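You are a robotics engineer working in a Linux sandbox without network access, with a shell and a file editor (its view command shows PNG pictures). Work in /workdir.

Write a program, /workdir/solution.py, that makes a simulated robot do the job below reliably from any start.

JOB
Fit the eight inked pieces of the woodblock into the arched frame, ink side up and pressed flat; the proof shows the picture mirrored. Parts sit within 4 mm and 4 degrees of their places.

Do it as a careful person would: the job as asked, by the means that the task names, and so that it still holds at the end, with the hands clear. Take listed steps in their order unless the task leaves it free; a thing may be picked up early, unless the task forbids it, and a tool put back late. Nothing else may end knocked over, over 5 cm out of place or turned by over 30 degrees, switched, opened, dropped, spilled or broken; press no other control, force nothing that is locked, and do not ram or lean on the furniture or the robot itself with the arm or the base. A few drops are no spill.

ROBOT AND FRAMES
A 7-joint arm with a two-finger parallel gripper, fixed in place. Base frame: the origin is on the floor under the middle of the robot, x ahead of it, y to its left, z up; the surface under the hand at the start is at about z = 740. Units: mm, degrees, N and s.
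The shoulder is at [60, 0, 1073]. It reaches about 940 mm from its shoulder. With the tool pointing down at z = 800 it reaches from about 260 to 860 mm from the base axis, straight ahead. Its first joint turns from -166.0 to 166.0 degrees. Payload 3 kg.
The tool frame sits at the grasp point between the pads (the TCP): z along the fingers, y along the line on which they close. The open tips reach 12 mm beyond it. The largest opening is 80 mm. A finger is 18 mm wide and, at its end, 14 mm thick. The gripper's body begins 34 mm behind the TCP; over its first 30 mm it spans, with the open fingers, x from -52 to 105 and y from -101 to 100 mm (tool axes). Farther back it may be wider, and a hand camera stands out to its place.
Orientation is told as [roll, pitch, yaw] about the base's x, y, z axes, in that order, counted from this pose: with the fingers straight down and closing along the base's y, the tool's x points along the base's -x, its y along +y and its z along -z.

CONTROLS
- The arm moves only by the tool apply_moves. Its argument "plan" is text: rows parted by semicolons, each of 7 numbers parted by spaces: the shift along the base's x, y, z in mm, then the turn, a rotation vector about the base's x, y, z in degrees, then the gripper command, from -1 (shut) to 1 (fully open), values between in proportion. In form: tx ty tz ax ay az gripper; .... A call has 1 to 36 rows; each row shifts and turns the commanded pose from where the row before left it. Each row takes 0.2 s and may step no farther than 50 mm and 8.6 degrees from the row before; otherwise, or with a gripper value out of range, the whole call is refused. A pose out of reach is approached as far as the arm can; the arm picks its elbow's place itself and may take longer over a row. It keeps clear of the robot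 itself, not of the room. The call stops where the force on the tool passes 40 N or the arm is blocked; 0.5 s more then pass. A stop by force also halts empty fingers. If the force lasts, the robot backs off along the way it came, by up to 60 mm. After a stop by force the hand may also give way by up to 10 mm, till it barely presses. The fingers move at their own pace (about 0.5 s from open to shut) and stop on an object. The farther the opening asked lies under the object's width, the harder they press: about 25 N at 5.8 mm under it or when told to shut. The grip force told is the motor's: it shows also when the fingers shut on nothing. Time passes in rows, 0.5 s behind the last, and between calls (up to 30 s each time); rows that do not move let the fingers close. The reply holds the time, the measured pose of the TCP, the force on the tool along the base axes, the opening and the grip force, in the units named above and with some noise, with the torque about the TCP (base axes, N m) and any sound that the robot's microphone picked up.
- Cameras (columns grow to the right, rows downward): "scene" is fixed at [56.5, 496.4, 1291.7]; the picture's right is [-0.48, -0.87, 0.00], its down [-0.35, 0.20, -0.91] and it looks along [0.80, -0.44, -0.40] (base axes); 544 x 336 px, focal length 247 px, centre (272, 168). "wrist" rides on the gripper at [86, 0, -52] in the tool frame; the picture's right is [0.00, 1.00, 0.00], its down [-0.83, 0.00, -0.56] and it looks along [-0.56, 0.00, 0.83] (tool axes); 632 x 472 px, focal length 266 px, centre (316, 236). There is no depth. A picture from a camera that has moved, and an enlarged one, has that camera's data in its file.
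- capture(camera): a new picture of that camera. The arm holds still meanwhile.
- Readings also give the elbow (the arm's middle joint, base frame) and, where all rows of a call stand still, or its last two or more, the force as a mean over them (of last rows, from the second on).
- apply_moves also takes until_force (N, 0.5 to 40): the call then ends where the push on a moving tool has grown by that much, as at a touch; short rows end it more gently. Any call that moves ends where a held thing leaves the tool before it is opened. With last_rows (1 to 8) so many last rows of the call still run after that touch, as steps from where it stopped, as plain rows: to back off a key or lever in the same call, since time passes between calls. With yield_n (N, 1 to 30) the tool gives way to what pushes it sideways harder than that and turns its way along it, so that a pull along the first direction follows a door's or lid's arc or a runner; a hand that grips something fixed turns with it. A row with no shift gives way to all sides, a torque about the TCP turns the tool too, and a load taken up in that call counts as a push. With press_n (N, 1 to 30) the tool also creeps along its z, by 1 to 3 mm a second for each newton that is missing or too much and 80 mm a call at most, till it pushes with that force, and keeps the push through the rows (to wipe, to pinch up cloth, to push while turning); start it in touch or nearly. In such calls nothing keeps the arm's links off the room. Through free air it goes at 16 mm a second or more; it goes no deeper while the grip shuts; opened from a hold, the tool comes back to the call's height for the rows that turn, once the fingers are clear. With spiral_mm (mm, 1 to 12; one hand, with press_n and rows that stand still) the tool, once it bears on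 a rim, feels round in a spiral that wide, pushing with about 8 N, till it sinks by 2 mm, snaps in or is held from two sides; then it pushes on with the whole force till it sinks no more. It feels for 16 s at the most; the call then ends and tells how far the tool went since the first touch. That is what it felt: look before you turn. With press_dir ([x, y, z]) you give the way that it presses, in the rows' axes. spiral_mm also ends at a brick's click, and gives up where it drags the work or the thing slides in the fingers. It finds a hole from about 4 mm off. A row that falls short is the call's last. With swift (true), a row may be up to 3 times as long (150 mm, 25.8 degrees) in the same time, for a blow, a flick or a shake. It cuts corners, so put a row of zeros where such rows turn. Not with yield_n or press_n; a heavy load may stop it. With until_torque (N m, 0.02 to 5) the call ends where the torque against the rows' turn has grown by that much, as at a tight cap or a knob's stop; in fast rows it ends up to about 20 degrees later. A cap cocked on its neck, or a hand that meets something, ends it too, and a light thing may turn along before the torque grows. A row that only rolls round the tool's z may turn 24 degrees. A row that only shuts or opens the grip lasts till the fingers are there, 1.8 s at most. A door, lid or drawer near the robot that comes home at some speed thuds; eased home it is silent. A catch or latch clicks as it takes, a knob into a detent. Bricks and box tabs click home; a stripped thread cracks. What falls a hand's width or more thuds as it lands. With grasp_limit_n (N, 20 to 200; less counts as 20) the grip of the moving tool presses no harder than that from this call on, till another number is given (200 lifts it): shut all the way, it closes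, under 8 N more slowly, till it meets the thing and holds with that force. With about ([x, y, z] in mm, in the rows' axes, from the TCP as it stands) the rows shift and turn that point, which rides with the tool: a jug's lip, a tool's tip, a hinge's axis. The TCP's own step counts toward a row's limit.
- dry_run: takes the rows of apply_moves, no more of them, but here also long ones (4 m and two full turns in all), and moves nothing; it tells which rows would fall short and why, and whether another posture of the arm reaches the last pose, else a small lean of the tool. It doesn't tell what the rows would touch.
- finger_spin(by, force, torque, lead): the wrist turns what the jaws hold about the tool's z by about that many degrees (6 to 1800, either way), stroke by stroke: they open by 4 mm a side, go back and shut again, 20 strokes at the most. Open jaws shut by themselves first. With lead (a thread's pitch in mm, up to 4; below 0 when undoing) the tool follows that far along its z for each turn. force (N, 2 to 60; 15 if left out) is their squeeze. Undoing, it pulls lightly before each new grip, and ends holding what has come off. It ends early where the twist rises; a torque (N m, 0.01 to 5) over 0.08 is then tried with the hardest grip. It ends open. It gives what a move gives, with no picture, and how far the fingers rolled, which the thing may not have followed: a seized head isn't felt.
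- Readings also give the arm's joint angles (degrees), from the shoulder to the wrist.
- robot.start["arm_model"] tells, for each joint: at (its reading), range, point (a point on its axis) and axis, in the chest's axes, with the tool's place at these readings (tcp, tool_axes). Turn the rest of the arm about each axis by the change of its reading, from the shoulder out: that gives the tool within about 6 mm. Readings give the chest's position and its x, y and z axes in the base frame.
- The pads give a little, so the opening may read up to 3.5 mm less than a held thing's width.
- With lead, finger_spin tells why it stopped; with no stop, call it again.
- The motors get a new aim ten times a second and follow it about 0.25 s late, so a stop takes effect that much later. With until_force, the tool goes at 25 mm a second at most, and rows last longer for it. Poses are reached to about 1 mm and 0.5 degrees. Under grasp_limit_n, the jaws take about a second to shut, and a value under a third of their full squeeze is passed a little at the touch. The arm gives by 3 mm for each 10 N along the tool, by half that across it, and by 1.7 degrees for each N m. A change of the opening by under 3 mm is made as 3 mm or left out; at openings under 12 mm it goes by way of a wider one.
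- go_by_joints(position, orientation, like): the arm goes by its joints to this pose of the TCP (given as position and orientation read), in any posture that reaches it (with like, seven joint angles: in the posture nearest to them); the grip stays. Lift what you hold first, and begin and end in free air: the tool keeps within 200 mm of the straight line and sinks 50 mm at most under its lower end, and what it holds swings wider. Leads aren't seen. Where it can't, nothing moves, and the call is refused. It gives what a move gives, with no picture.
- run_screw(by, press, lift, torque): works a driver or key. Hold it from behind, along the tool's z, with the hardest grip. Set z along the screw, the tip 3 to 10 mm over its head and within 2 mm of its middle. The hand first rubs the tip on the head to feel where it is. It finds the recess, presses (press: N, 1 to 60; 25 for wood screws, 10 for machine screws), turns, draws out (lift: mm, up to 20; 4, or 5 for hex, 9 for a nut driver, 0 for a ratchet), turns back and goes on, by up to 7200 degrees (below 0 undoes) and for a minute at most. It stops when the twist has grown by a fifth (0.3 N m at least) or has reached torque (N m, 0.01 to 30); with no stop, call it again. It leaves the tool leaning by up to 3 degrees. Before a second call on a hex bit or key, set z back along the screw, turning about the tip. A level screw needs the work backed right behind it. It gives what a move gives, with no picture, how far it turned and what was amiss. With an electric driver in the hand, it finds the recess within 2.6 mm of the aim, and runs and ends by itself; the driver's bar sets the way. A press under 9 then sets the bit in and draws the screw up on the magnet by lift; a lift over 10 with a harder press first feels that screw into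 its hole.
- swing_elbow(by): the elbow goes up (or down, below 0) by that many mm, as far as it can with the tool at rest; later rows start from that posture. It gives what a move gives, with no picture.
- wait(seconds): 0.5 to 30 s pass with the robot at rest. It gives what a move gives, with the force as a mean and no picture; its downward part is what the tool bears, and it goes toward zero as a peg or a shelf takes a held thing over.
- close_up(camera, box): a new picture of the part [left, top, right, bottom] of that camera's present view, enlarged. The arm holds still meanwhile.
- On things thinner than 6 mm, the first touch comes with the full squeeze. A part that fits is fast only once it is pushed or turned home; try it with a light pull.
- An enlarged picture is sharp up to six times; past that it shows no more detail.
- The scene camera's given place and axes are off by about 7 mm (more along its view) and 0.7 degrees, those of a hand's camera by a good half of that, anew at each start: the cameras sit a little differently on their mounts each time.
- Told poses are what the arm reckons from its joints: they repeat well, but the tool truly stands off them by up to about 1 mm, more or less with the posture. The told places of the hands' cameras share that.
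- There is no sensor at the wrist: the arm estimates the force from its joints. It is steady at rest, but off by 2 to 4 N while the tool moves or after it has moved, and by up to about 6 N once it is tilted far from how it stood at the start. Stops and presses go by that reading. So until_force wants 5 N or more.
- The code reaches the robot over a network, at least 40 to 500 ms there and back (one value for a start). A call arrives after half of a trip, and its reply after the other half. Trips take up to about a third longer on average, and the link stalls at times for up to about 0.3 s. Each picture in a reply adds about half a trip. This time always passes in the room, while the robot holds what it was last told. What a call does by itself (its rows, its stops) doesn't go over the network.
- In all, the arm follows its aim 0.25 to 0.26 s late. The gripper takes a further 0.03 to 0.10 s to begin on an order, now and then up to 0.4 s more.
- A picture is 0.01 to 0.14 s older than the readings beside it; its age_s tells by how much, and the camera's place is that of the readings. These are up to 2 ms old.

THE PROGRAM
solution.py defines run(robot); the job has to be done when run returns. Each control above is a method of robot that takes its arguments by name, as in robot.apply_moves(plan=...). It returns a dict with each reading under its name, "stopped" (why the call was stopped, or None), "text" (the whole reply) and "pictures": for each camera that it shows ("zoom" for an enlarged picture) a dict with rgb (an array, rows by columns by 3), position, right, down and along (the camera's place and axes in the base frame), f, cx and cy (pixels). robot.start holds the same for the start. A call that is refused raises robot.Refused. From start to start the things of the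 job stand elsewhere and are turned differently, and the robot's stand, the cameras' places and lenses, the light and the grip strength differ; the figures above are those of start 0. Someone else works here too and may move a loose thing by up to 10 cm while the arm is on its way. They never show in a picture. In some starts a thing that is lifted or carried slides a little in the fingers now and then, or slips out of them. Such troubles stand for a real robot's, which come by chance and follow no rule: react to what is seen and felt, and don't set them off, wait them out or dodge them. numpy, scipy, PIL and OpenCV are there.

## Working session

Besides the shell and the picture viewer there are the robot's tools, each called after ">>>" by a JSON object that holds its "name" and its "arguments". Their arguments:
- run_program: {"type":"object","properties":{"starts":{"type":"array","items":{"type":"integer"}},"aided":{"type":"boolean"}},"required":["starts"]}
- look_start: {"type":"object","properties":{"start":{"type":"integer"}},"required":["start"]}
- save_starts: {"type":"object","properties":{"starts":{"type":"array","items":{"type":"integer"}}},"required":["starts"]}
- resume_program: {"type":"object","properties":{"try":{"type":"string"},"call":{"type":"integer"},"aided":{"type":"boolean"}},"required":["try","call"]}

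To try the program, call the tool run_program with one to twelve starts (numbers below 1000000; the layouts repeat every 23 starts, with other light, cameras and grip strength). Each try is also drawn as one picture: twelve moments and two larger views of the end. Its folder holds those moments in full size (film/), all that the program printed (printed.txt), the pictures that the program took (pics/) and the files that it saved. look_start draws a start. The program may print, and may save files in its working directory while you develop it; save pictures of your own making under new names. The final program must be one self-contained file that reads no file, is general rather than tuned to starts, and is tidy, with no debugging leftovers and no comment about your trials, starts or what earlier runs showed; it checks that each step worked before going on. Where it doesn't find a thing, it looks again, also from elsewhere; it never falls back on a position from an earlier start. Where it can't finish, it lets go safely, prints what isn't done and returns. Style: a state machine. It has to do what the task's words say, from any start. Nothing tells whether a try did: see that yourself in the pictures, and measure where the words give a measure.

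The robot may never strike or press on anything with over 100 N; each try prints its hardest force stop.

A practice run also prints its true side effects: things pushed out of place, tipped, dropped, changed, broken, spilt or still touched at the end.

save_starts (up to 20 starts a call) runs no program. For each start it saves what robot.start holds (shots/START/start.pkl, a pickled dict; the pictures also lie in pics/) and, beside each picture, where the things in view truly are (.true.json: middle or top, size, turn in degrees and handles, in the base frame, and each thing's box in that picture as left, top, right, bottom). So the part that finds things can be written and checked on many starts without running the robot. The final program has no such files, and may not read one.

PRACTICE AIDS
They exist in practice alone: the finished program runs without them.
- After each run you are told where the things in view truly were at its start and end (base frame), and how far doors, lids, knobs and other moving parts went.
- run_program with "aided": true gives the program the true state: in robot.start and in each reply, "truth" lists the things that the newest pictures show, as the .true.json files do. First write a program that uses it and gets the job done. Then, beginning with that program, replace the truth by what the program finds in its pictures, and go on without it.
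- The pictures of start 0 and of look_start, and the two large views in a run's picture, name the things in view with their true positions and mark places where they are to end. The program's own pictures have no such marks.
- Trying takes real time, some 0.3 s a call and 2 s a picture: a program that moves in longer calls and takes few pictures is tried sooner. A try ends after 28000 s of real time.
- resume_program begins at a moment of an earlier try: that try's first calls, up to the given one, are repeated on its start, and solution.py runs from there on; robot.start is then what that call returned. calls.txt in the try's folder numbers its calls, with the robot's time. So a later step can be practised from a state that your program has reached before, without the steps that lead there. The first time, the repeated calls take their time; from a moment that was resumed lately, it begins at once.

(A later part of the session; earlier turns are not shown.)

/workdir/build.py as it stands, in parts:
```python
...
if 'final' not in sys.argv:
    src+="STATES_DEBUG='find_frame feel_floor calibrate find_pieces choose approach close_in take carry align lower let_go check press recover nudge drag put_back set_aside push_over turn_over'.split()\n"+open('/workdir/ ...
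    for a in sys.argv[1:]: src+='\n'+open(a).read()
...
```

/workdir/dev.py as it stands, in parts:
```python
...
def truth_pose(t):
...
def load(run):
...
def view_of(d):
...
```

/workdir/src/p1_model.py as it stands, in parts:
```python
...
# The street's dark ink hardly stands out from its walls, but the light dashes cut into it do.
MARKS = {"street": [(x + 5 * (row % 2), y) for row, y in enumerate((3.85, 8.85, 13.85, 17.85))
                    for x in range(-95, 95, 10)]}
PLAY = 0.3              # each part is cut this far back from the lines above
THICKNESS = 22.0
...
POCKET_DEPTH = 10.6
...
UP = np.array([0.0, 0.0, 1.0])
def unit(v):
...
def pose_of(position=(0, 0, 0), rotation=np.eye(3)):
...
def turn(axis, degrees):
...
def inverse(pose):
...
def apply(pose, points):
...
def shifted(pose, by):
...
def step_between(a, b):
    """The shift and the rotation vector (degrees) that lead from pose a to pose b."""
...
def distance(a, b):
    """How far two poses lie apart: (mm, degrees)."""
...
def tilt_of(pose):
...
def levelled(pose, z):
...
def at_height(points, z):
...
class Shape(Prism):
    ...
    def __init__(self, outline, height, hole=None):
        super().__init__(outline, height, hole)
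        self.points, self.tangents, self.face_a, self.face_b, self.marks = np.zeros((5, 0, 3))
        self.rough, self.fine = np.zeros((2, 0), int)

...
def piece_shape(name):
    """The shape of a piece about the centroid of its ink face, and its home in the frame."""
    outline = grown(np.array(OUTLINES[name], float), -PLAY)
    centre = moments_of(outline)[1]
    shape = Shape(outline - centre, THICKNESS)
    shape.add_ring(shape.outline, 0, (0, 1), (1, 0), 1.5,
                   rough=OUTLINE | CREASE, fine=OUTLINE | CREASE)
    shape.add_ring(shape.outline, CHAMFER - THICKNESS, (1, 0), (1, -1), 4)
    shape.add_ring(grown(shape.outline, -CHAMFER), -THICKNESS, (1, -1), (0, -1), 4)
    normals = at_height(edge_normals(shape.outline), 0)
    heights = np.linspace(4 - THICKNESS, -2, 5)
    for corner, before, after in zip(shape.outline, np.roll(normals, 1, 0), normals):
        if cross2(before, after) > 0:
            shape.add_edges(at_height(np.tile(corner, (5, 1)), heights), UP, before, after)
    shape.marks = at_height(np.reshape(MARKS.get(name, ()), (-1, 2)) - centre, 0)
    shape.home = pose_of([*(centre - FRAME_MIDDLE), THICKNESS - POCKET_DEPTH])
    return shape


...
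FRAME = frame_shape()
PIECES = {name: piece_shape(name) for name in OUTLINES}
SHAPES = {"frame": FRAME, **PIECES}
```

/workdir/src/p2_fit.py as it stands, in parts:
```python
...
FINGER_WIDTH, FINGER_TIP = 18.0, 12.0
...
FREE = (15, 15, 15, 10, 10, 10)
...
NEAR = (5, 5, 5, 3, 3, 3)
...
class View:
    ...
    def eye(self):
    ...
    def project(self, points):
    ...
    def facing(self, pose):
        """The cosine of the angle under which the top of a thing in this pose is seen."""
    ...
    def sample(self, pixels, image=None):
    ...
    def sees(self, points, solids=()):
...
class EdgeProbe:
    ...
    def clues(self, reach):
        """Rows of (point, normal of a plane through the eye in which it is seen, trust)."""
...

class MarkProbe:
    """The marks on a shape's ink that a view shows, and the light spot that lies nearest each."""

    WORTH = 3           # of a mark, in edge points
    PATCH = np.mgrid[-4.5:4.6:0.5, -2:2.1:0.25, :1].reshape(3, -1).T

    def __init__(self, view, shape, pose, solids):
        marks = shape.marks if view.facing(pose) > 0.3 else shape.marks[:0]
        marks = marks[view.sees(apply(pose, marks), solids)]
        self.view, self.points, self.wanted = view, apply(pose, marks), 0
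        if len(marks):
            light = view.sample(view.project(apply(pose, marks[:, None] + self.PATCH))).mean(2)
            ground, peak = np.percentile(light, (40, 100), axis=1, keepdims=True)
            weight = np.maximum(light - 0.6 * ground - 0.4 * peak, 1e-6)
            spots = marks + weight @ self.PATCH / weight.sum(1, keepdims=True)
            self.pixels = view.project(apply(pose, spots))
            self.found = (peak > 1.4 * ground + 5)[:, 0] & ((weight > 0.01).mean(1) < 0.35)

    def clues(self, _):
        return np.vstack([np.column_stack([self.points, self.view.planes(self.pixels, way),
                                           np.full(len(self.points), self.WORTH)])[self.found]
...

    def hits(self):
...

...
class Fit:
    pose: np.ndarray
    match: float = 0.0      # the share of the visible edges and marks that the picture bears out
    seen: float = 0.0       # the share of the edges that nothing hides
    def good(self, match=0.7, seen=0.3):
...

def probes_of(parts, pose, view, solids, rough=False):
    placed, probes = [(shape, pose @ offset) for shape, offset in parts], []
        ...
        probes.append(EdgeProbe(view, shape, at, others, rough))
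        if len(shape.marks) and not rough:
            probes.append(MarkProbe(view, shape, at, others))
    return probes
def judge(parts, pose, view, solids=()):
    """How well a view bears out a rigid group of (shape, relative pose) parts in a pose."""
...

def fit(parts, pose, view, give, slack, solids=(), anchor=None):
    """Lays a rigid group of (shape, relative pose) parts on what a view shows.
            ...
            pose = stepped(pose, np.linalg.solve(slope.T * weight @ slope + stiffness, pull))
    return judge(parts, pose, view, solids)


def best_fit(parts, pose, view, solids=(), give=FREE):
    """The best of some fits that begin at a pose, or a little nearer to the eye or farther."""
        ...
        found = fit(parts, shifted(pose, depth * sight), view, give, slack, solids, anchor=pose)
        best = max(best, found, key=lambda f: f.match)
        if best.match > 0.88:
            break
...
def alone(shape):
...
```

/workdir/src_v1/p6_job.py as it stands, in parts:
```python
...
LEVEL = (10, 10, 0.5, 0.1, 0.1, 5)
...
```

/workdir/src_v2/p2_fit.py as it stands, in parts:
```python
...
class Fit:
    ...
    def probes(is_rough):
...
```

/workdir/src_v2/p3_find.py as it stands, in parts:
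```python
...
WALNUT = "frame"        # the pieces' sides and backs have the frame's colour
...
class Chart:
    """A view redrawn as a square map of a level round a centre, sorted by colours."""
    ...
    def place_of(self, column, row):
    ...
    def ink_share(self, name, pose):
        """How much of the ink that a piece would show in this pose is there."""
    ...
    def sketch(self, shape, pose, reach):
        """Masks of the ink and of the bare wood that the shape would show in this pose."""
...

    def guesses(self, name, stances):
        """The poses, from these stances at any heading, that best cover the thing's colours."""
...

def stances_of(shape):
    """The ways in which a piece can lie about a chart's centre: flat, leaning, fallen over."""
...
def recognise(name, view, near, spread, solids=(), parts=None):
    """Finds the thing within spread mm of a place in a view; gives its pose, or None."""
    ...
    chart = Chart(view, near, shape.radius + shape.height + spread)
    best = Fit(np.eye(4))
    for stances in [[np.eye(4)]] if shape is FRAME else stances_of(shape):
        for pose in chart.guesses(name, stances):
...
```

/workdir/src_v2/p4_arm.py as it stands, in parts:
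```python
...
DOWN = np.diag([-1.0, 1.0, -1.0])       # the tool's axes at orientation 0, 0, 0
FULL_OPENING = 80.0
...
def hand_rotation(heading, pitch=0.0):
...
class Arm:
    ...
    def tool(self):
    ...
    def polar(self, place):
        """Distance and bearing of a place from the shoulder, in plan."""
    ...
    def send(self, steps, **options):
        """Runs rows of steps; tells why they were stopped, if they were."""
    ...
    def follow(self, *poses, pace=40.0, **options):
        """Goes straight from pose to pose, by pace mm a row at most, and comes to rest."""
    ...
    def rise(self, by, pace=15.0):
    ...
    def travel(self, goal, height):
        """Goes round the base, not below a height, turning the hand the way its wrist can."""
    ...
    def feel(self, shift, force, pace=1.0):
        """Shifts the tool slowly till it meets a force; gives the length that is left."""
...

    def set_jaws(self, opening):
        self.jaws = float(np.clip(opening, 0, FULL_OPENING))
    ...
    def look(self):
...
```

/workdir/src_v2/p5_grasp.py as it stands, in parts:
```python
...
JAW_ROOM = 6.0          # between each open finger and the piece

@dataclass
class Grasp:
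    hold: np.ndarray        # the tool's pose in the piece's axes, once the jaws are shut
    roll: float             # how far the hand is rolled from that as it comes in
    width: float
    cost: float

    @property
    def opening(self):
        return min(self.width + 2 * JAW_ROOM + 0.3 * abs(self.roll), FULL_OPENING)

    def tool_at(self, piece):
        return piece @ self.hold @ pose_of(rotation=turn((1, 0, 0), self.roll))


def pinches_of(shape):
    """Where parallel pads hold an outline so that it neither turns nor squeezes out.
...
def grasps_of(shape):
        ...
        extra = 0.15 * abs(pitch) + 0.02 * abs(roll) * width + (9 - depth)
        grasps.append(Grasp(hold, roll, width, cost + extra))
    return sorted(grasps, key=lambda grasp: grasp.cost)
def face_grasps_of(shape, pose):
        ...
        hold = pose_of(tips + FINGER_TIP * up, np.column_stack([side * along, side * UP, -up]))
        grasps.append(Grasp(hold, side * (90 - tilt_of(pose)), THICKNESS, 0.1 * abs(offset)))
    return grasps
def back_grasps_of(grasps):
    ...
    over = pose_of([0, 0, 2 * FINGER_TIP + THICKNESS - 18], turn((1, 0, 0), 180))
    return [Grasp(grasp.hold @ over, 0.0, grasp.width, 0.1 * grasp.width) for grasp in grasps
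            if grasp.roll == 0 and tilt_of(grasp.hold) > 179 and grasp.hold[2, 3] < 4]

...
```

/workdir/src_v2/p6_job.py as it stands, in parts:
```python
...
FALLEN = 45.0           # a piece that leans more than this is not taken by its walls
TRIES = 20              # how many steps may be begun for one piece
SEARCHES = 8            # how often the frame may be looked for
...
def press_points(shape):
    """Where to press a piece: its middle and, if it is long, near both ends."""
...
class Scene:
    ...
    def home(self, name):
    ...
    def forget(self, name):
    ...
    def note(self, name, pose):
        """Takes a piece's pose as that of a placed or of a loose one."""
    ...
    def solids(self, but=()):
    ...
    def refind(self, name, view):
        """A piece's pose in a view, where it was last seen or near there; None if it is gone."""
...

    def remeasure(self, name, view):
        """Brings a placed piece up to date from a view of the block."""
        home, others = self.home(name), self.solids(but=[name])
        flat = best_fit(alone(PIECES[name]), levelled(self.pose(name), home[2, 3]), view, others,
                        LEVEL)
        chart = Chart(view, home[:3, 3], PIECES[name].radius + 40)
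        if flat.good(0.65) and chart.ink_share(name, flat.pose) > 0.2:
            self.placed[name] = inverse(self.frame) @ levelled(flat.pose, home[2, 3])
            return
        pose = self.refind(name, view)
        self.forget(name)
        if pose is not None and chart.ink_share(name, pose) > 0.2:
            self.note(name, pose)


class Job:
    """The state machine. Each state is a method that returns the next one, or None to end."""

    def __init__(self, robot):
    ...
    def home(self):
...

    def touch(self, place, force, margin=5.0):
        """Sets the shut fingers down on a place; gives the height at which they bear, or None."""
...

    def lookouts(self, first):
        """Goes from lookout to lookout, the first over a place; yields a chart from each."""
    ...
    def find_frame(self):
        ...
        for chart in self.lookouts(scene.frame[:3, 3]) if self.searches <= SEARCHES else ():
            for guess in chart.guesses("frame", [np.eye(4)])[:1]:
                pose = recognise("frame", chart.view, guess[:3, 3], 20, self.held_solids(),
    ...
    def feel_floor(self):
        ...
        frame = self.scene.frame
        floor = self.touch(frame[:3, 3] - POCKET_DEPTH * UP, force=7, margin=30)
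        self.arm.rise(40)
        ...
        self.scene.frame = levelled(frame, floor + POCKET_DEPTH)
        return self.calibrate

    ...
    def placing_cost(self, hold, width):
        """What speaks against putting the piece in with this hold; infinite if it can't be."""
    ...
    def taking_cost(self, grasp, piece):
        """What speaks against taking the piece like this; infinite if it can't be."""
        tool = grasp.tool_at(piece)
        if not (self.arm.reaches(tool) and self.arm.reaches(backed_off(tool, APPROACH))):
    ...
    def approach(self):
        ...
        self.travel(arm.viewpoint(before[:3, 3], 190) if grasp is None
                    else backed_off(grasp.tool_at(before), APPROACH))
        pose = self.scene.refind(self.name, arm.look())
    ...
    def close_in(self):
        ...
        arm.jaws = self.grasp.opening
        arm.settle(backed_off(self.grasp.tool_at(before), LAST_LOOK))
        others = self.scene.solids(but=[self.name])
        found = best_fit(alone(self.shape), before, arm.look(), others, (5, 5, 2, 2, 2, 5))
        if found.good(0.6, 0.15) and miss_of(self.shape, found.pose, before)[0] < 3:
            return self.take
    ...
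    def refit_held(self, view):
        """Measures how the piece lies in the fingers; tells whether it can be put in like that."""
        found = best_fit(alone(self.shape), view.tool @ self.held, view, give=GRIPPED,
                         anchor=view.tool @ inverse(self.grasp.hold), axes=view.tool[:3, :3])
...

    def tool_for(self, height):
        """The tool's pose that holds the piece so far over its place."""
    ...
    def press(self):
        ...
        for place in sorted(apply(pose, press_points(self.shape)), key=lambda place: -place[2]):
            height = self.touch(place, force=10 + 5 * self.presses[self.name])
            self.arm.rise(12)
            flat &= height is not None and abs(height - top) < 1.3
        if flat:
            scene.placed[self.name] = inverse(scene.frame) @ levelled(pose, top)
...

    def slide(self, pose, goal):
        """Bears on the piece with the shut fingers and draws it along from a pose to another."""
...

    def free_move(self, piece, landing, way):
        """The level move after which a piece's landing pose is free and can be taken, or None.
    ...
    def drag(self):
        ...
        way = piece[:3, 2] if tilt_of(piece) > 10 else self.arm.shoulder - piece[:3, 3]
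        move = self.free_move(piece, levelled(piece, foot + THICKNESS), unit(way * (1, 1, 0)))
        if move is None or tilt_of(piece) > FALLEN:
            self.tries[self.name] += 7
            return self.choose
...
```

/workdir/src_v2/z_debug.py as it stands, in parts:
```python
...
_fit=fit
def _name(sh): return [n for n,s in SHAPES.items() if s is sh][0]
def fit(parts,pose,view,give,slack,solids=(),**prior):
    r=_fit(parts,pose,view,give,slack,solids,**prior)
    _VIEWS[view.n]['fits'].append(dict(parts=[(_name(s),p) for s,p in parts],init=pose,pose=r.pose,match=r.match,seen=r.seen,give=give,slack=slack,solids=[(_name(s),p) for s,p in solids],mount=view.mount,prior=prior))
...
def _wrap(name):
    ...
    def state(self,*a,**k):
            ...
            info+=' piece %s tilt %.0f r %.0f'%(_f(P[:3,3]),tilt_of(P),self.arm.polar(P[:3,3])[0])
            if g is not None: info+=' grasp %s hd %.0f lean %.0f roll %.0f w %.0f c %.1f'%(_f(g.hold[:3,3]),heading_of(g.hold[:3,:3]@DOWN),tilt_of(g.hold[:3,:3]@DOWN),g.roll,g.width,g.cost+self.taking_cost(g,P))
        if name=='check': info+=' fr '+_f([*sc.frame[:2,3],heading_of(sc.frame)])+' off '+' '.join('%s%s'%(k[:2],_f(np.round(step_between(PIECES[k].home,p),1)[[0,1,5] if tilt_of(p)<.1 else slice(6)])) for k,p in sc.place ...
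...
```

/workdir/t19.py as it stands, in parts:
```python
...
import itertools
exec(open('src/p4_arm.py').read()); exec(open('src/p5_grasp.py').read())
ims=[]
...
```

```bash
cd /workdir && cat > ed.py <<'EOF'
def sub(f,a,b):
    f='/workdir/src/'+f; s=open(f).read(); assert s.count(a)==1,(f,s.count(a),a); open(f,'w').write(s.replace(a,b))
def between(f,a,z,b):
    f='/workdir/src/'+f; s=open(f).read(); assert s.count(a)==1,(f,s.count(a),a); i=s.index(a); j=s.index(z,i+len(a)) if z else len(s); open(f,'w').write(s[:i]+b+s[j:])
EOF
python - <<'EOF'
from ed import *
f='p1_model.py'
sub(f,'''MARKS = {"street": [(x + 5 * (row % 2), y) for row, y in enumerate((3.85, 8.85, 13.85, 17.85))
                    for x in range(-95, 95, 10)]}
''','''DASH_PITCH = 10
DASHES = {"street": [(x + 5 * (row % 2), y) for row, y in enumerate((3.85, 8.85, 13.85, 17.85))
                     for x in range(-95, 95, DASH_PITCH)]}
''')
sub(f,'self.face_b, self.marks =','self.face_b, self.dashes =')
sub(f,'shape.marks = at_height(np.reshape(MARKS.get','shape.dashes = at_height(np.reshape(DASHES.get')
f='p2_fit.py'
between(f,'class MarkProbe:','    def clues(self, _)','''class DashProbe:
    """The dashes in a shape's ink that a view shows, and the light spot that lies nearest each."""

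    WORTH = 12          # of a dash, in edge points
    PATCH = np.mgrid[-4.5:4.6:0.5, -2:2.1:0.25, :1].reshape(3, -1).T

    def __init__(self, view, shape, pose, solids):
        dashes = shape.dashes[view.sees(apply(pose, shape.dashes), solids)]
        self.view, self.points, self.wanted = view, apply(pose, dashes), 0
        if len(dashes):
            light = view.sample(view.project(apply(pose, dashes[:, None] + self.PATCH))).mean(2)
            ground, peak = np.percentile(light, (40, 100), axis=1, keepdims=True)
            weight = np.maximum(light - 0.6 * ground - 0.4 * peak, 1e-6)
            spots = dashes + weight @ self.PATCH / weight.sum(1, keepdims=True)
            self.pixels = view.project(apply(pose, spots))
            self.found = (peak > 1.4 * ground + 5)[:, 0] & ((weight > 0.01).mean(1) < 0.35)

''')
sub(f,'''        if len(shape.marks) and not rough:
            probes.append(MarkProbe(view, shape, at, others))''','''        if len(shape.dashes) and not rough and view.facing(at) > 0.4:
            probes.append(DashProbe(view, shape, at, others))''')
sub(f,'edges and marks that','edges and dashes that')
sub(f,'''    return judge(parts, pose, view, solids)
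''','''    # Dashes look alike one pitch further on.
    shifts = (0, -DASH_PITCH, DASH_PITCH) if len(parts[0][0].dashes) else (0,)
    return best_of(judge(parts, pose @ pose_of([x, 0, 0]), view, solids) for x in shifts)
''')
sub(f,'''def probes_of(''','''def best_of(fits):
    return max(fits, key=lambda found: found.match)


def probes_of(''')
sub(f,'''        best = max(best, found, key=lambda f: f.match)
''','''        best = best_of([best, found])
''')
f='p3_find.py'
between(f,'    def guesses(self','def stances_of','''    def guesses(self, name, stances, least=60.0):
        """The (score, pose) pairs, from stances at any heading, that best cover its colours."""
        shape = SHAPES[name]
        reach = min(int((shape.radius + shape.height) / self.STEP), self.middle)
        ink = (3 * self.shares[name] - 1) * self.seen
        wood = (2 * self.shares[WALNUT] - 1) * self.seen
        found, best = [], []
        for stance in stances:
            for heading in np.linspace(0, 360, int(shape.radius * 0.8), endpoint=False):
                pose = pose_of(self.centre, turn(UP, heading)) @ stance
                scores = sum(cv2.matchTemplate(image, mask, cv2.TM_CCORR) for image, mask
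                             in zip((ink, wood), self.sketch(shape, pose, reach)) if mask.any())
                _, score, _, (column, row) = cv2.minMaxLoc(scores)
                shift = self.place_of(column + reach, row + reach) - self.centre
                found.append((score, shifted(pose, shift)))
        for score, pose in sorted(found, key=lambda guess: -guess[0]):
            least = max(least, 0.75 * score)
            if score >= least and all(distance(pose, other)[1] > 20 for _, other in best):
                best.append((score, pose))
        return best[:5]


''')
between(f,'    best = Fit(np.eye(4))\n',None,'''    best, least = Fit(np.eye(4)), 60.0
    for stances in [[np.eye(4)]] if shape is FRAME else stances_of(shape):
        for score, pose in chart.guesses(name, stances, least):
            least = max(least, 0.75 * score)
            found = fit(parts, pose, view, FREE, 4, solids)
            if 0.35 < found.match < 0.88:
                found = best_of([found, best_fit(parts, pose, view, solids),
                                 best_fit(parts, found.pose, view, solids)])
            if found.seen > 0.6:
                best = best_of([best, found])
        if best.match > 0.85:
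            break
    return best.pose if best.good() else None
''')
EOF
sed -i 's/^        if r.match<.8 or.*: print/        if r.match<.75 or np.linalg.norm(e)>3 and give is not FREE: print/' t27.py
python t27.py check approach carry | tail -50
```

```text
0 64 approach old 0.86 new 0.68/0.57 [-60.41 -22.81   1.82 -29.64 114.99 118.26]
0 187 approach old 0.92 new 0.69/0.72 [ -3.95 -13.38  41.93 -79.49   4.43  10.62]
0 195 approach old 0.86 new 0.43/0.95 [-11.11  -0.77  17.43  -1.37   4.03  -0.39]
11 55 check old 0.82 new 0.91/0.71 [10.97 -1.12  0.16  0.01 -0.07 -0.86]
13 54 carry old 0.87 new 0.96/0.53 [-3.42 -0.44  5.72 -9.05 -1.87 -0.09]
13 84 carry old 0.91 new 0.94/0.57 [ 1.06  0.13  3.36  2.83 -0.7  -0.11]
18 102 approach old 0.87 new 0.73/0.83 [  -8.87   13.18  -14.99 -101.88    6.87 -142.01]
4 57 carry old 0.92 new 0.96/0.44 [-5.    0.04  6.53 -1.06 -0.58 -0.38]
4 66 check old 0.93 new 0.88/0.59 [ 2.74  9.37  0.94 -0.01 -0.01  0.19]
4 72 check old 0.94 new 0.89/0.59 [ 2.64  9.4   1.05 -0.03 -0.02  0.15]
4 78 check old 0.95 new 0.89/0.59 [ 2.82  9.44  0.97 -0.04 -0.01  0.16]
4 79 check old 0.97 new 0.89/0.59 [ 2.61  9.49  0.91  0.01 -0.03  0.18]
4 80 check old 0.94 new 0.88/0.59 [ 2.74  9.34  1.04 -0.05 -0.01  0.21]
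4 86 check old 0.94 new 0.90/0.59 [ 2.68  9.38  1.11 -0.04 -0.02  0.17]
4 92 check old 0.96 new 0.90/0.59 [ 2.79  9.35  0.88 -0.02 -0.02  0.17]
4 93 check old 0.94 new 0.90/0.59 [ 2.74  9.48  0.86 -0.05 -0.02  0.2 ]
4 94 check old 0.94 new 0.91/0.59 [ 2.6   9.36  0.93 -0.01 -0.03  0.19]
4 95 check old 0.95 new 0.90/0.59 [ 2.78  9.33  0.82 -0.02 -0.03  0.26]
4 96 check old 0.94 new 0.90/0.59 [ 2.83  9.52  0.87 -0.02 -0.02  0.23]
4 97 check old 0.91 new 0.91/0.59 [ 2.97  9.43  0.85  0.01 -0.04  0.22]
4 98 check old 0.94 new 0.91/0.59 [ 2.75  9.4   0.93  0.02 -0.04  0.17]
4 99 check old 0.95 new 0.90/0.59 [ 3.    9.39  1.12 -0.01 -0.03  0.23]
4 100 check old 0.93 new 0.90/0.59 [ 3.09  9.38  1.   -0.01 -0.03  0.18]
4 101 check old 0.93 new 0.89/0.59 [ 2.06  9.39  0.81 -0.01 -0.03  0.25]
4 102 check old 0.93 new 0.90/0.59 [ 2.16  9.17  0.88 -0.02 -0.02  0.21]
4 103 check old 0.93 new 0.91/0.60 [ 2.01  9.47  0.87 -0.02 -0.02  0.24]
4 104 check old 0.92 new 0.90/0.59 [ 2.16  9.34  0.88  0.   -0.04  0.2 ]
approach 86 [[0.76 0.84 0.88]
 [0.8  0.83 0.86]] [1.12 0.42 0.49 0.21 0.35 0.43]
carry 16 [[0.93 0.95 0.96]
 [0.9  0.95 0.98]] [0.62 0.17 0.78 0.71 0.2  0.09]
check 152 [[0.89 0.91 0.94]
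 [0.67 0.76 0.82]] [0.57 0.68 0.52 0.02 0.02 0.22]
```

```bash
cd /workdir && python - <<'EOF'
from ed import *
f='p2_fit.py'
between(f,'    # Dashes look alike one','\n\ndef best_fit','''    found = judge(parts, pose, view, solids)
    # Dashes look much alike one pitch further on.
    for shift in (-DASH_PITCH, DASH_PITCH) if len(parts[0][0].dashes) else ():
        other = judge(parts, pose @ pose_of([shift, 0, 0]), view, solids)
        found = other if other.match > found.match + 0.05 else found
    return found
''')
EOF
cat > t30.py <<'EOF'
from dev import *
import collections
res=collections.defaultdict(list); sh=PIECES['street']
for run in sorted(glob.glob('runs/011_start*')):
    log,V=load(run[5:])
    for i,d in enumerate(V):
        fs=[f for f in d['fits'] if f['parts'][0][0]=='street']
        if not fs or not d['state']: continue
        st=d['state'][0]; v=view_of(d); f=fs[0]; sol=[(SHAPES[n],p) for n,p in f['solids']]
        t=d['truth'].get('street piece')
        if st in('carry','align'): P=f['init']
        elif t: P=truth_pose(t)
        else: continue
        r=fit(alone(sh),P,v,NEAR,0,sol)
        if r.match<.75: continue
        m=[judge(alone(sh),r.pose@pose_of([x,0,0]),v,sol).match for x in(-10,10)]
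        res[st].append([r.match,r.match-max(m),distance(P,r.pose)[0]])
for k,a in res.items(): a=np.array(a); print(k,len(a),np.percentile(a,(0,5,25,50,100),axis=0).T)
EOF
python t30.py
```

```text
find_pieces 24 [[0.83 0.86 0.89 0.92 0.99]
 [0.02 0.02 0.03 0.07 0.16]
 [0.66 0.68 1.06 1.29 2.21]]
approach 82 [[ 0.76  0.78  0.84  0.88  0.99]
 [-0.04  0.    0.02  0.05  0.13]
 [ 0.32  0.48  0.75  0.89  1.67]]
close_in 32 [[ 0.82  0.82  0.86  0.9   0.99]
 [-0.04  0.    0.04  0.05  0.12]
 [ 0.35  0.36  0.73  0.9   1.83]]
carry 13 [[0.92 0.93 0.96 0.97 1.  ]
 [0.03 0.03 0.06 0.07 0.11]
 [0.46 0.64 0.79 1.03 1.56]]
align 45 [[0.89 0.91 0.95 0.97 1.  ]
 [0.01 0.01 0.03 0.05 0.11]
 [0.21 0.33 0.49 0.77 3.55]]
check 152 [[ 0.86  0.87  0.91  0.93  0.99]
 [-0.04 -0.04  0.05  0.07  0.15]
 [ 0.39  0.66  0.92  1.09  1.74]]
```

```bash
cd /workdir && python - <<'EOF'
from ed import *
f='p2_fit.py'
between(f,'    found = judge(parts, pose, view, solids)\n','\n\ndef best_fit','''    if len(parts[0][0].dashes):
        pose = counted_off(parts[0][0], pose, view, solids)
    return judge(parts, pose, view, solids)
''')
sub(f,'''def fit(parts''','''def counted_off(shape, pose, view, solids):
    """The pose, or that one dash further either way if the ends of the rows speak for it."""
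    def support(shift):
        probe = DashProbe(view, shape, pose @ pose_of([shift, 0, 0]), solids)
        hits = probe.hits()[::probe.WORTH] if len(probe.points) else np.zeros(0)
        return (2 * hits - 1).sum() - 2.5 * bool(shift)

    return pose @ pose_of([max((0, -DASH_PITCH, DASH_PITCH), key=support), 0, 0])


def fit(parts''')
sub(f,'''        dashes = shape.dashes[view.sees(apply(pose, shape.dashes), solids)]
''','''        dashes = shape.dashes[view.sees(apply(pose, shape.dashes), solids)
                              & (view.facing(pose) > 0.4)]
''')
sub(f,' and not rough and view.facing(at) > 0.4:',' and not rough:')
EOF
cat > t30.py <<'EOF'
from dev import *
import collections
res=collections.defaultdict(list); sh=PIECES['street']
for run in sorted(glob.glob('runs/011_start*')):
    log,V=load(run[5:])
    for i,d in enumerate(V):
        fs=[f for f in d['fits'] if f['parts'][0][0]=='street']
        if not fs or not d['state']: continue
        st=d['state'][0]; v=view_of(d); f=fs[0]; sol=[(SHAPES[n],p) for n,p in f['solids']]
        t=d['truth'].get('street piece')
        if st in('carry','align'): P=f['init']
        elif t: P=truth_pose(t)
        else: continue
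        r=fit(alone(sh),P,v,NEAR,0,sol)
        if r.match<.75: continue
        m=[distance(counted_off(sh,r.pose@pose_of([x,0,0]),v,sol),r.pose)[0] for x in(-10,10)]
        res[st].append([distance(P,r.pose)[0]<5,m[0]<1,m[1]<1,max(m)<11])
for k,a in res.items(): a=np.array(a); print(k,len(a),a.mean(0))
EOF
python t30.py
```

```text
find_pieces 24 [1. 1. 1. 1.]
approach 82 [1. 1. 1. 1.]
close_in 32 [1.   0.88 0.84 1.  ]
carry 13 [1.   0.77 0.69 1.  ]
align 45 [1.   0.49 0.64 1.  ]
check 152 [1.   1.   0.84 1.  ]
```

```bash
cd /workdir && python - <<'EOF'
from ed import *
f='p5_grasp.py'
between(f,'@dataclass\nclass Grasp','def pinches_of','''@dataclass
class Grasp:
    hold: np.ndarray        # the tool's pose in the piece's axes
    width: float
    cost: float

    @property
    def opening(self):
        roll = abs(self.hold[2, 1]) if self.width != THICKNESS else 0
        return min(self.width + 2 * JAW_ROOM + 18 * roll, FULL_OPENING)


''')
between(f,'@dataclass\nclass Grasp','def pinches_of','''@dataclass
class Grasp:
    hold: np.ndarray        # the tool's pose in the piece's axes
    width: float
    opening: float
    cost: float


def rolled_grasp(hold, roll, width, cost):
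    """A grasp with the hand rolled about its x, so that the pads meet the piece a little askew."""
    opening = min(width + 2 * JAW_ROOM + 0.3 * abs(roll), FULL_OPENING)
    return Grasp(hold @ pose_of(rotation=turn((1, 0, 0), roll)), width, opening, cost)


''')
sub(f,'Grasp(hold, roll, width, cost + extra)','rolled_grasp(hold, roll, width, cost + extra)')
sub(f,'''        grasps.append(Grasp(hold, side * (90 - tilt_of(pose)), THICKNESS, 0.1 * abs(offset)))''','''        grasps.append(rolled_grasp(hold, side * (90 - tilt_of(pose)), THICKNESS, 0.1 * abs(offset)))''')
sub(f,'''    return [Grasp(grasp.hold @ over, 0.0, grasp.width, 0.1 * grasp.width) for grasp in grasps
            if grasp.roll == 0 and tilt_of(grasp.hold) > 179 and grasp.hold[2, 3] < 4]''','''    return [rolled_grasp(grasp.hold @ over, 0.0, grasp.width, 0.1 * grasp.width)
            for grasp in grasps if tilt_of(grasp.hold) > 179 and grasp.hold[2, 3] < 4]''')
f='p4_arm.py'
sub(f,'''    def set_jaws(''','''    def bear_down(self, force):
        """Presses along the tool, which is in touch, with a force."""
        self.send([np.zeros(6)] * 4, press_n=force)

    def set_jaws(''')
f='p6_job.py'
s=open('src/'+f).read()
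s=s.replace('grasp.tool_at(piece)','piece @ grasp.hold').replace('self.grasp.tool_at(before)','before @ self.grasp.hold').replace('grasp.tool_at(before)','before @ grasp.hold')
open('src/'+f,'w').write(s)
between(f,'    def remeasure(','\n\nclass Job','''    def remeasure(self, name, view):
        """Brings a placed piece up to date; one that was felt to lie flat is not doubted lightly."""
        piece, top, others = alone(PIECES[name]), self.home(name)[2, 3], self.solids(but=[name])
        before = levelled(self.pose(name), top)
        if judge(piece, before, view, others).seen < 0.3:
            return
        flat = best_fit(piece, before, view, others, LEVEL)
        inked = Chart(view, before[:3, 3], PIECES[name].radius + 40).ink_share(name, flat.pose) > 0.3
        if inked and flat.good(0.4 if name in self.pressed else 0.75):
            self.placed[name] = inverse(self.frame) @ levelled(flat.pose, top)
        elif not (inked and name in self.pressed):
            pose = self.refind(name, view)
            if pose is not None:
                self.note(name, pose)
            elif not inked:
                self.forget(name)
''')
between(f,'    def touch(','    def lookouts','''    def touch(self, place, margin=THICKNESS + 2):
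        """Sets the shut fingers gently on a place, or up to margin over or under it, if they can."""
        arm = self.arm
        arm.jaws = 0.0
        self.travel(pose_of(place + (FINGER_TIP + margin) * UP, hand_rotation(arm.polar(place)[1])))
        return arm.feel(-(margin + min(margin, place[2] - self.scene.rim + 25)) * UP, LIGHT) > 1

''')
between(f,'        floor = self.touch(','        return self.calibrate','''        touched = self.touch(frame[:3, 3] - POCKET_DEPTH * UP, margin=30)
        floor = self.arm.tool[2, 3] - FINGER_TIP
        self.arm.rise(40)
        self.arm.jaws = FULL_OPENING
        if not touched:
            return self.find_frame
        self.scene.frame = levelled(frame, floor + POCKET_DEPTH)
''')
between(f,'    def touch(','    def lookouts','''    def touch(self, place, over=THICKNESS + 2, under=5.0):
        """Feels for a place with the shut fingers, from over it to under it; tells if they bear."""
        arm = self.arm
        arm.jaws = 0.0
        self.travel(pose_of(place + (FINGER_TIP + over) * UP, hand_rotation(arm.polar(place)[1])))
        return arm.feel(-(over + under) * UP, LIGHT) > 1

''')
sub(f,'POCKET_DEPTH * UP, margin=30)','POCKET_DEPTH * UP, over=30, under=30)')
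sub(f,"for guess in chart.guesses(","for _, guess in chart.guesses(")
sub(f,'''TRIES = 20 ''','''LIGHT, FIRM = 7.0, 18.0     # the forces of a touch and of a press
TRIES = 20 ''')
sub(f,'''        found = best_fit(alone(self.shape), before, arm.look(), others, (5, 5, 2, 2, 2, 5))
''','''        found = best_fit(alone(self.shape), before, arm.look(), others, NEAR)
''')
between(f,'        found = best_fit(alone(self.shape), view.tool @ self.held','    def tool_for','''        found = best_fit(alone(self.shape), view.tool @ self.held, view, give=NEAR)
        if found.good(0.78):
            self.held = inverse(view.tool) @ found.pose
            return self.placing_cost(inverse(self.held), self.arm.opening) < np.inf
        return False

''')
between(f,'            height = self.touch(place, force=10','        if flat:','''            if self.touch(place):
                self.arm.bear_down(FIRM)
            flat &= abs(self.arm.tool[2, 3] - FINGER_TIP - top) < 1.5
            self.arm.rise(12)
''')
between(f,'    def slide(','    def free_move','''    def slide(self, pose, goal, beyond=0.0):
        """Bears on the piece with the shut fingers and draws it along from a pose to another."""
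        arm, middle = self.arm, press_points(self.shape)[0]
        if self.touch(apply(pose, middle), under=THICKNESS):
            end = levelled(goal, 0) @ inverse(levelled(pose, 0)) @ arm.tool
            way = unit(end[:3, 3] - arm.tool[:3, 3])
            arm.follow(shifted(end, beyond * way), pace=3, press_n=LIGHT)
        arm.rise(20)

    def nudge(self):
        """Slides a piece that lies a little beside its place up against its neighbours."""
        self.slide(self.scene.pose(self.name), self.home, beyond=2.5)
        return self.check

''')
between(f,'        move = self.free_move(piece, levelled(piece, foot','            self.tries[self.name] += 7','''        move = None
        if tilt_of(piece) < FALLEN:
            move = self.free_move(piece, levelled(piece, foot + THICKNESS), unit(way * (1, 1, 0)))
        if move is None:
''')
f='z_debug.py'
sub(f,"tilt_of(g.hold[:3,:3]@DOWN),g.roll,","tilt_of(g.hold[:3,:3]@DOWN),np.degrees(g.hold[2,1]),")
sub(f,"solids=(),**prior):\n    r=_fit(parts,pose,view,give,slack,solids,**prior)","solids=(),**prior):\n    r=_fit(parts,pose,view,give,slack,solids,**prior)")
EOF
python build.py
cat > t31.py <<'EOF'
from dev import *
# in-hand fits with the isotropic prior, on all logged holds
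import collections
res=collections.defaultdict(list)
for run in sorted(glob.glob('runs/011_start*')):
    log,V=load(run[5:])
    for i,d in enumerate(V):
        if not d['state'] or d['state'][0]!='carry' or not d['fits']: continue
        v=view_of(d); f=d['fits'][0]; nm=f['parts'][0][0]; old=max(d['fits'],key=lambda f:f['match'])
        r=best_fit(alone(PIECES[nm]),f['init'],v,(),NEAR)
        e=step_between(inverse(v.tool)@old['pose'],inverse(v.tool)@r.pose)
        res[nm].append([r.match,old['match'],*e])
        if r.match<.85 or np.linalg.norm(e)>2: print(run[14:],i,nm,'old %.2f new %.2f'%(old['match'],r.match),e)
for k,a in res.items(): a=np.array(a); print(k,len(a),np.percentile(a[:,0],(0,50)),np.median(a[:,2:],0),np.median(abs(a[:,2:]),0))
EOF
python t31.py
```

```text
1658 lines
0 20 street old 0.97 new 0.94 [ 3.51  0.39 -0.44 -0.29  0.37 -0.  ]
13 54 street old 0.87 new 0.96 [ 3.32 -0.05 -0.31 -8.91 -0.14 -0.14]
13 84 street old 0.91 new 0.94 [-1.61  0.4   0.06  2.71  0.4  -0.19]
17 32 gabled house old 0.62 new 0.98 [-0.22 -0.31  0.07 -3.37 -1.13 -0.31]
17 54 gabled house old 0.68 new 0.94 [-2.49 -0.39 -0.36 -3.44  4.22 -1.95]
17 75 gabled house old 0.68 new 0.97 [ 1.8   0.41 -1.69 -4.68  3.86 -1.97]
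17 96 gabled house old 0.59 new 0.95 [-3.57 -0.76 -0.74 -5.98  2.77 -2.67]
17 147 evening sky old 0.89 new 0.84 [-0.06  0.04  0.01 -0.25 -0.08 -0.2 ]
18 39 stepped house old 0.85 new 1.00 [-0.   -0.4   0.03 -4.24  0.04 -2.14]
19 41 stepped house old 0.47 new 0.95 [-0.2  -0.65 -0.2  -7.56 -0.19 -0.39]
19 67 stepped house old 0.73 new 0.98 [-0.06 -0.37  0.09 -3.36 -0.33 -0.6 ]
7 45 low house old 0.84 new 0.84 [-0.02  0.01  0.01  0.05 -0.01  0.01]
street 16 [0.92 0.96] [ 0.13  0.11 -0.41  0.01 -0.17 -0.01] [0.14 0.13 0.41 0.57 0.23 0.02]
gabled house 17 [0.92 0.97] [-0.   -0.   -0.   -0.05  0.   -0.01] [0.   0.01 0.   0.06 0.   0.01]
tree 12 [0.9  0.95] [-0.   -0.    0.   -0.02 -0.   -0.  ] [0.   0.01 0.   0.03 0.   0.01]
stepped house 13 [0.92 0.99] [-0.    0.    0.   -0.02 -0.    0.01] [0.   0.   0.   0.05 0.   0.01]
low house 12 [0.84 0.93] [-0.    0.   -0.    0.04  0.    0.  ] [0.01 0.01 0.01 0.05 0.   0.01]
day sky 11 [0.94 0.97] [ 0.    0.    0.01  0.03  0.01 -0.  ] [0.   0.   0.01 0.03 0.01 0.  ]
evening sky 11 [0.84 0.94] [-0.02  0.    0.01 -0.07 -0.02 -0.06] [0.03 0.01 0.01 0.13 0.02 0.08]
sun 11 [0.92 0.96] [ 0.01 -0.   -0.01  0.03  0.    0.04] [0.02 0.   0.02 0.04 0.   0.06]
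```

```bash
cd /workdir && cat > t32.py <<'EOF'
from dev import *
from multiprocessing import Pool
def one(run):
    log,V=load(run[5:]); out=[]; n=0
    for i,d in enumerate(V):
        for r in d['recs']:
            if r['name']=='frame': continue
            if n>45 and r['name']!='street': continue
            n+=1
            v=view_of(d); p=recognise(r['name'],v,r['near'],r['spread'],[(SHAPES[k],q) for k,q in r['solids']])
            t=d['truth'].get(r['name']+' piece'); sh=PIECES[r['name']]; c=(sh.outline.min(0)+sh.outline.max(0))/2
            err=lambda p: None if p is None or not t else round(float(np.linalg.norm(apply(p,np.r_[c,-11])-t['centre'])),1)
            o=r['pose']
            if (p is None)!=(o is None) or p is not None and (max(distance(p,o))>4 or (err(p) or 0)>6):
                out.append('%s %d %s %s old %s %s new %s %s'%(run[14:],i,d['state'][0],r['name'],err(o),o is not None and round(tilt_of(o)),err(p),p is not None and round(tilt_of(p))))
    return n,out
if __name__=='__main__':
    with Pool(2) as P:
        for n,o in P.imap(one,sorted(glob.glob('runs/%s_start*'%sys.argv[1]))): print(n,*o,sep='\n')
EOF
time OMP_NUM_THREADS=1 python t32.py 011
```

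```text
45
0 6 find_pieces street old 5.6 1 new 0.7 0
0 56 check street old 3.8 13 new 1.2 0
0 57 check street old 3.5 5 new 1.2 0
0 58 check street old 1.5 13 new 0.6 0
0 61 approach street old 33.2 90 new 0.5 1
0 64 approach street old 30.5 90 new 0.5 0
0 73 check street old 31.2 114 new 0.6 0
0 75 find_pieces street old 10.9 9 new 1.3 0
0 104 check low house old 8.0 4 new 8.0 4
0 134 approach street old 43.4 90 new 0.6 0
0 142 find_pieces street old 16.6 7 new 1.3 1
0 145 approach street old 10.7 2 new 0.7 0
0 150 find_pieces street old 26.3 90 new 1.1 0
0 155 find_pieces street old 15.2 6 new 1.1 0
0 158 approach street old 15.8 3 new 1.6 1
0 159 approach street old 9.7 1 new 1.2 0
0 161 approach street old 16.6 6 new 1.5 0
0 164 approach street old 16.0 3 new 1.3 0
0 165 approach street old 16.3 3 new 1.4 0
0 172 find_pieces street old 11.5 22 new 0.5 1
0 174 approach street old 4.9 2 new 0.9 1
0 176 approach street old 4.3 6 new 1.1 1
0 177 approach street old 12.7 3 new 1.2 1
0 178 approach street old 5.1 1 new 1.2 1
0 182 find_pieces street old 6.9 24 new 1.8 1
0 186 approach street old 33.8 87 new 1.2 1
0 187 approach street old 14.8 3 new None False
0 191 find_pieces street old 20.3 7 new 1.6 1
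0 198 find_pieces street old 29.6 89 new 1.7 1
9
1 43 check street old 2.4 6 new 1.3 1
18
11 6 find_pieces street old 6.5 1 new 3.7 0
11 58 approach street old 7.9 2 new 1.0 0
11 62 find_pieces street old 7.1 3 new 1.2 0
28
13 6 find_pieces street old 4.8 1 new 1.3 0
13 51 check street old 9.9 6 new 0.7 1
13 52 approach street old 7.2 9 new 0.5 0
13 80 check street old 11.4 1 new 1.0 0
13 95 check street old 27.2 96 new 0.4 1
13 97 approach street old 8.7 6 new 0.9 0
13 101 find_pieces street old 17.2 23 new 0.8 0
16
46
17 6 find_pieces street old 5.1 1 new 1.6 0
32
18 48 check street old 4.0 6 new 1.1 1
18 49 approach street old 31.1 89 new 1.0 2
18 53 find_pieces street old 26.3 72 new 1.0 1
18 60 approach street old 36.9 83 new None False
18 65 find_pieces street old 18.0 3 new 1.3 0
18 89 approach street old 14.2 1 new 1.0 0
18 90 approach street old 23.8 14 new 0.9 0
18 93 approach street old 30.7 90 new 0.9 1
18 94 approach street old 5.2 3 new 0.8 0
18 96 approach street old 30.9 91 new 1.2 2
18 100 find_pieces street old 27.9 72 new 1.4 1
18 102 approach street old 7.9 11 new 0.9 1
18 103 approach street old 24.4 91 new 0.9 1
18 104 approach street old 29.7 82 new 0.8 1
21
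8
16
47
5 138 check street old 5.5 5 new 0.8 0
11
real	3m54.817s
user	6m38.243s
sys	0m0.309s
```

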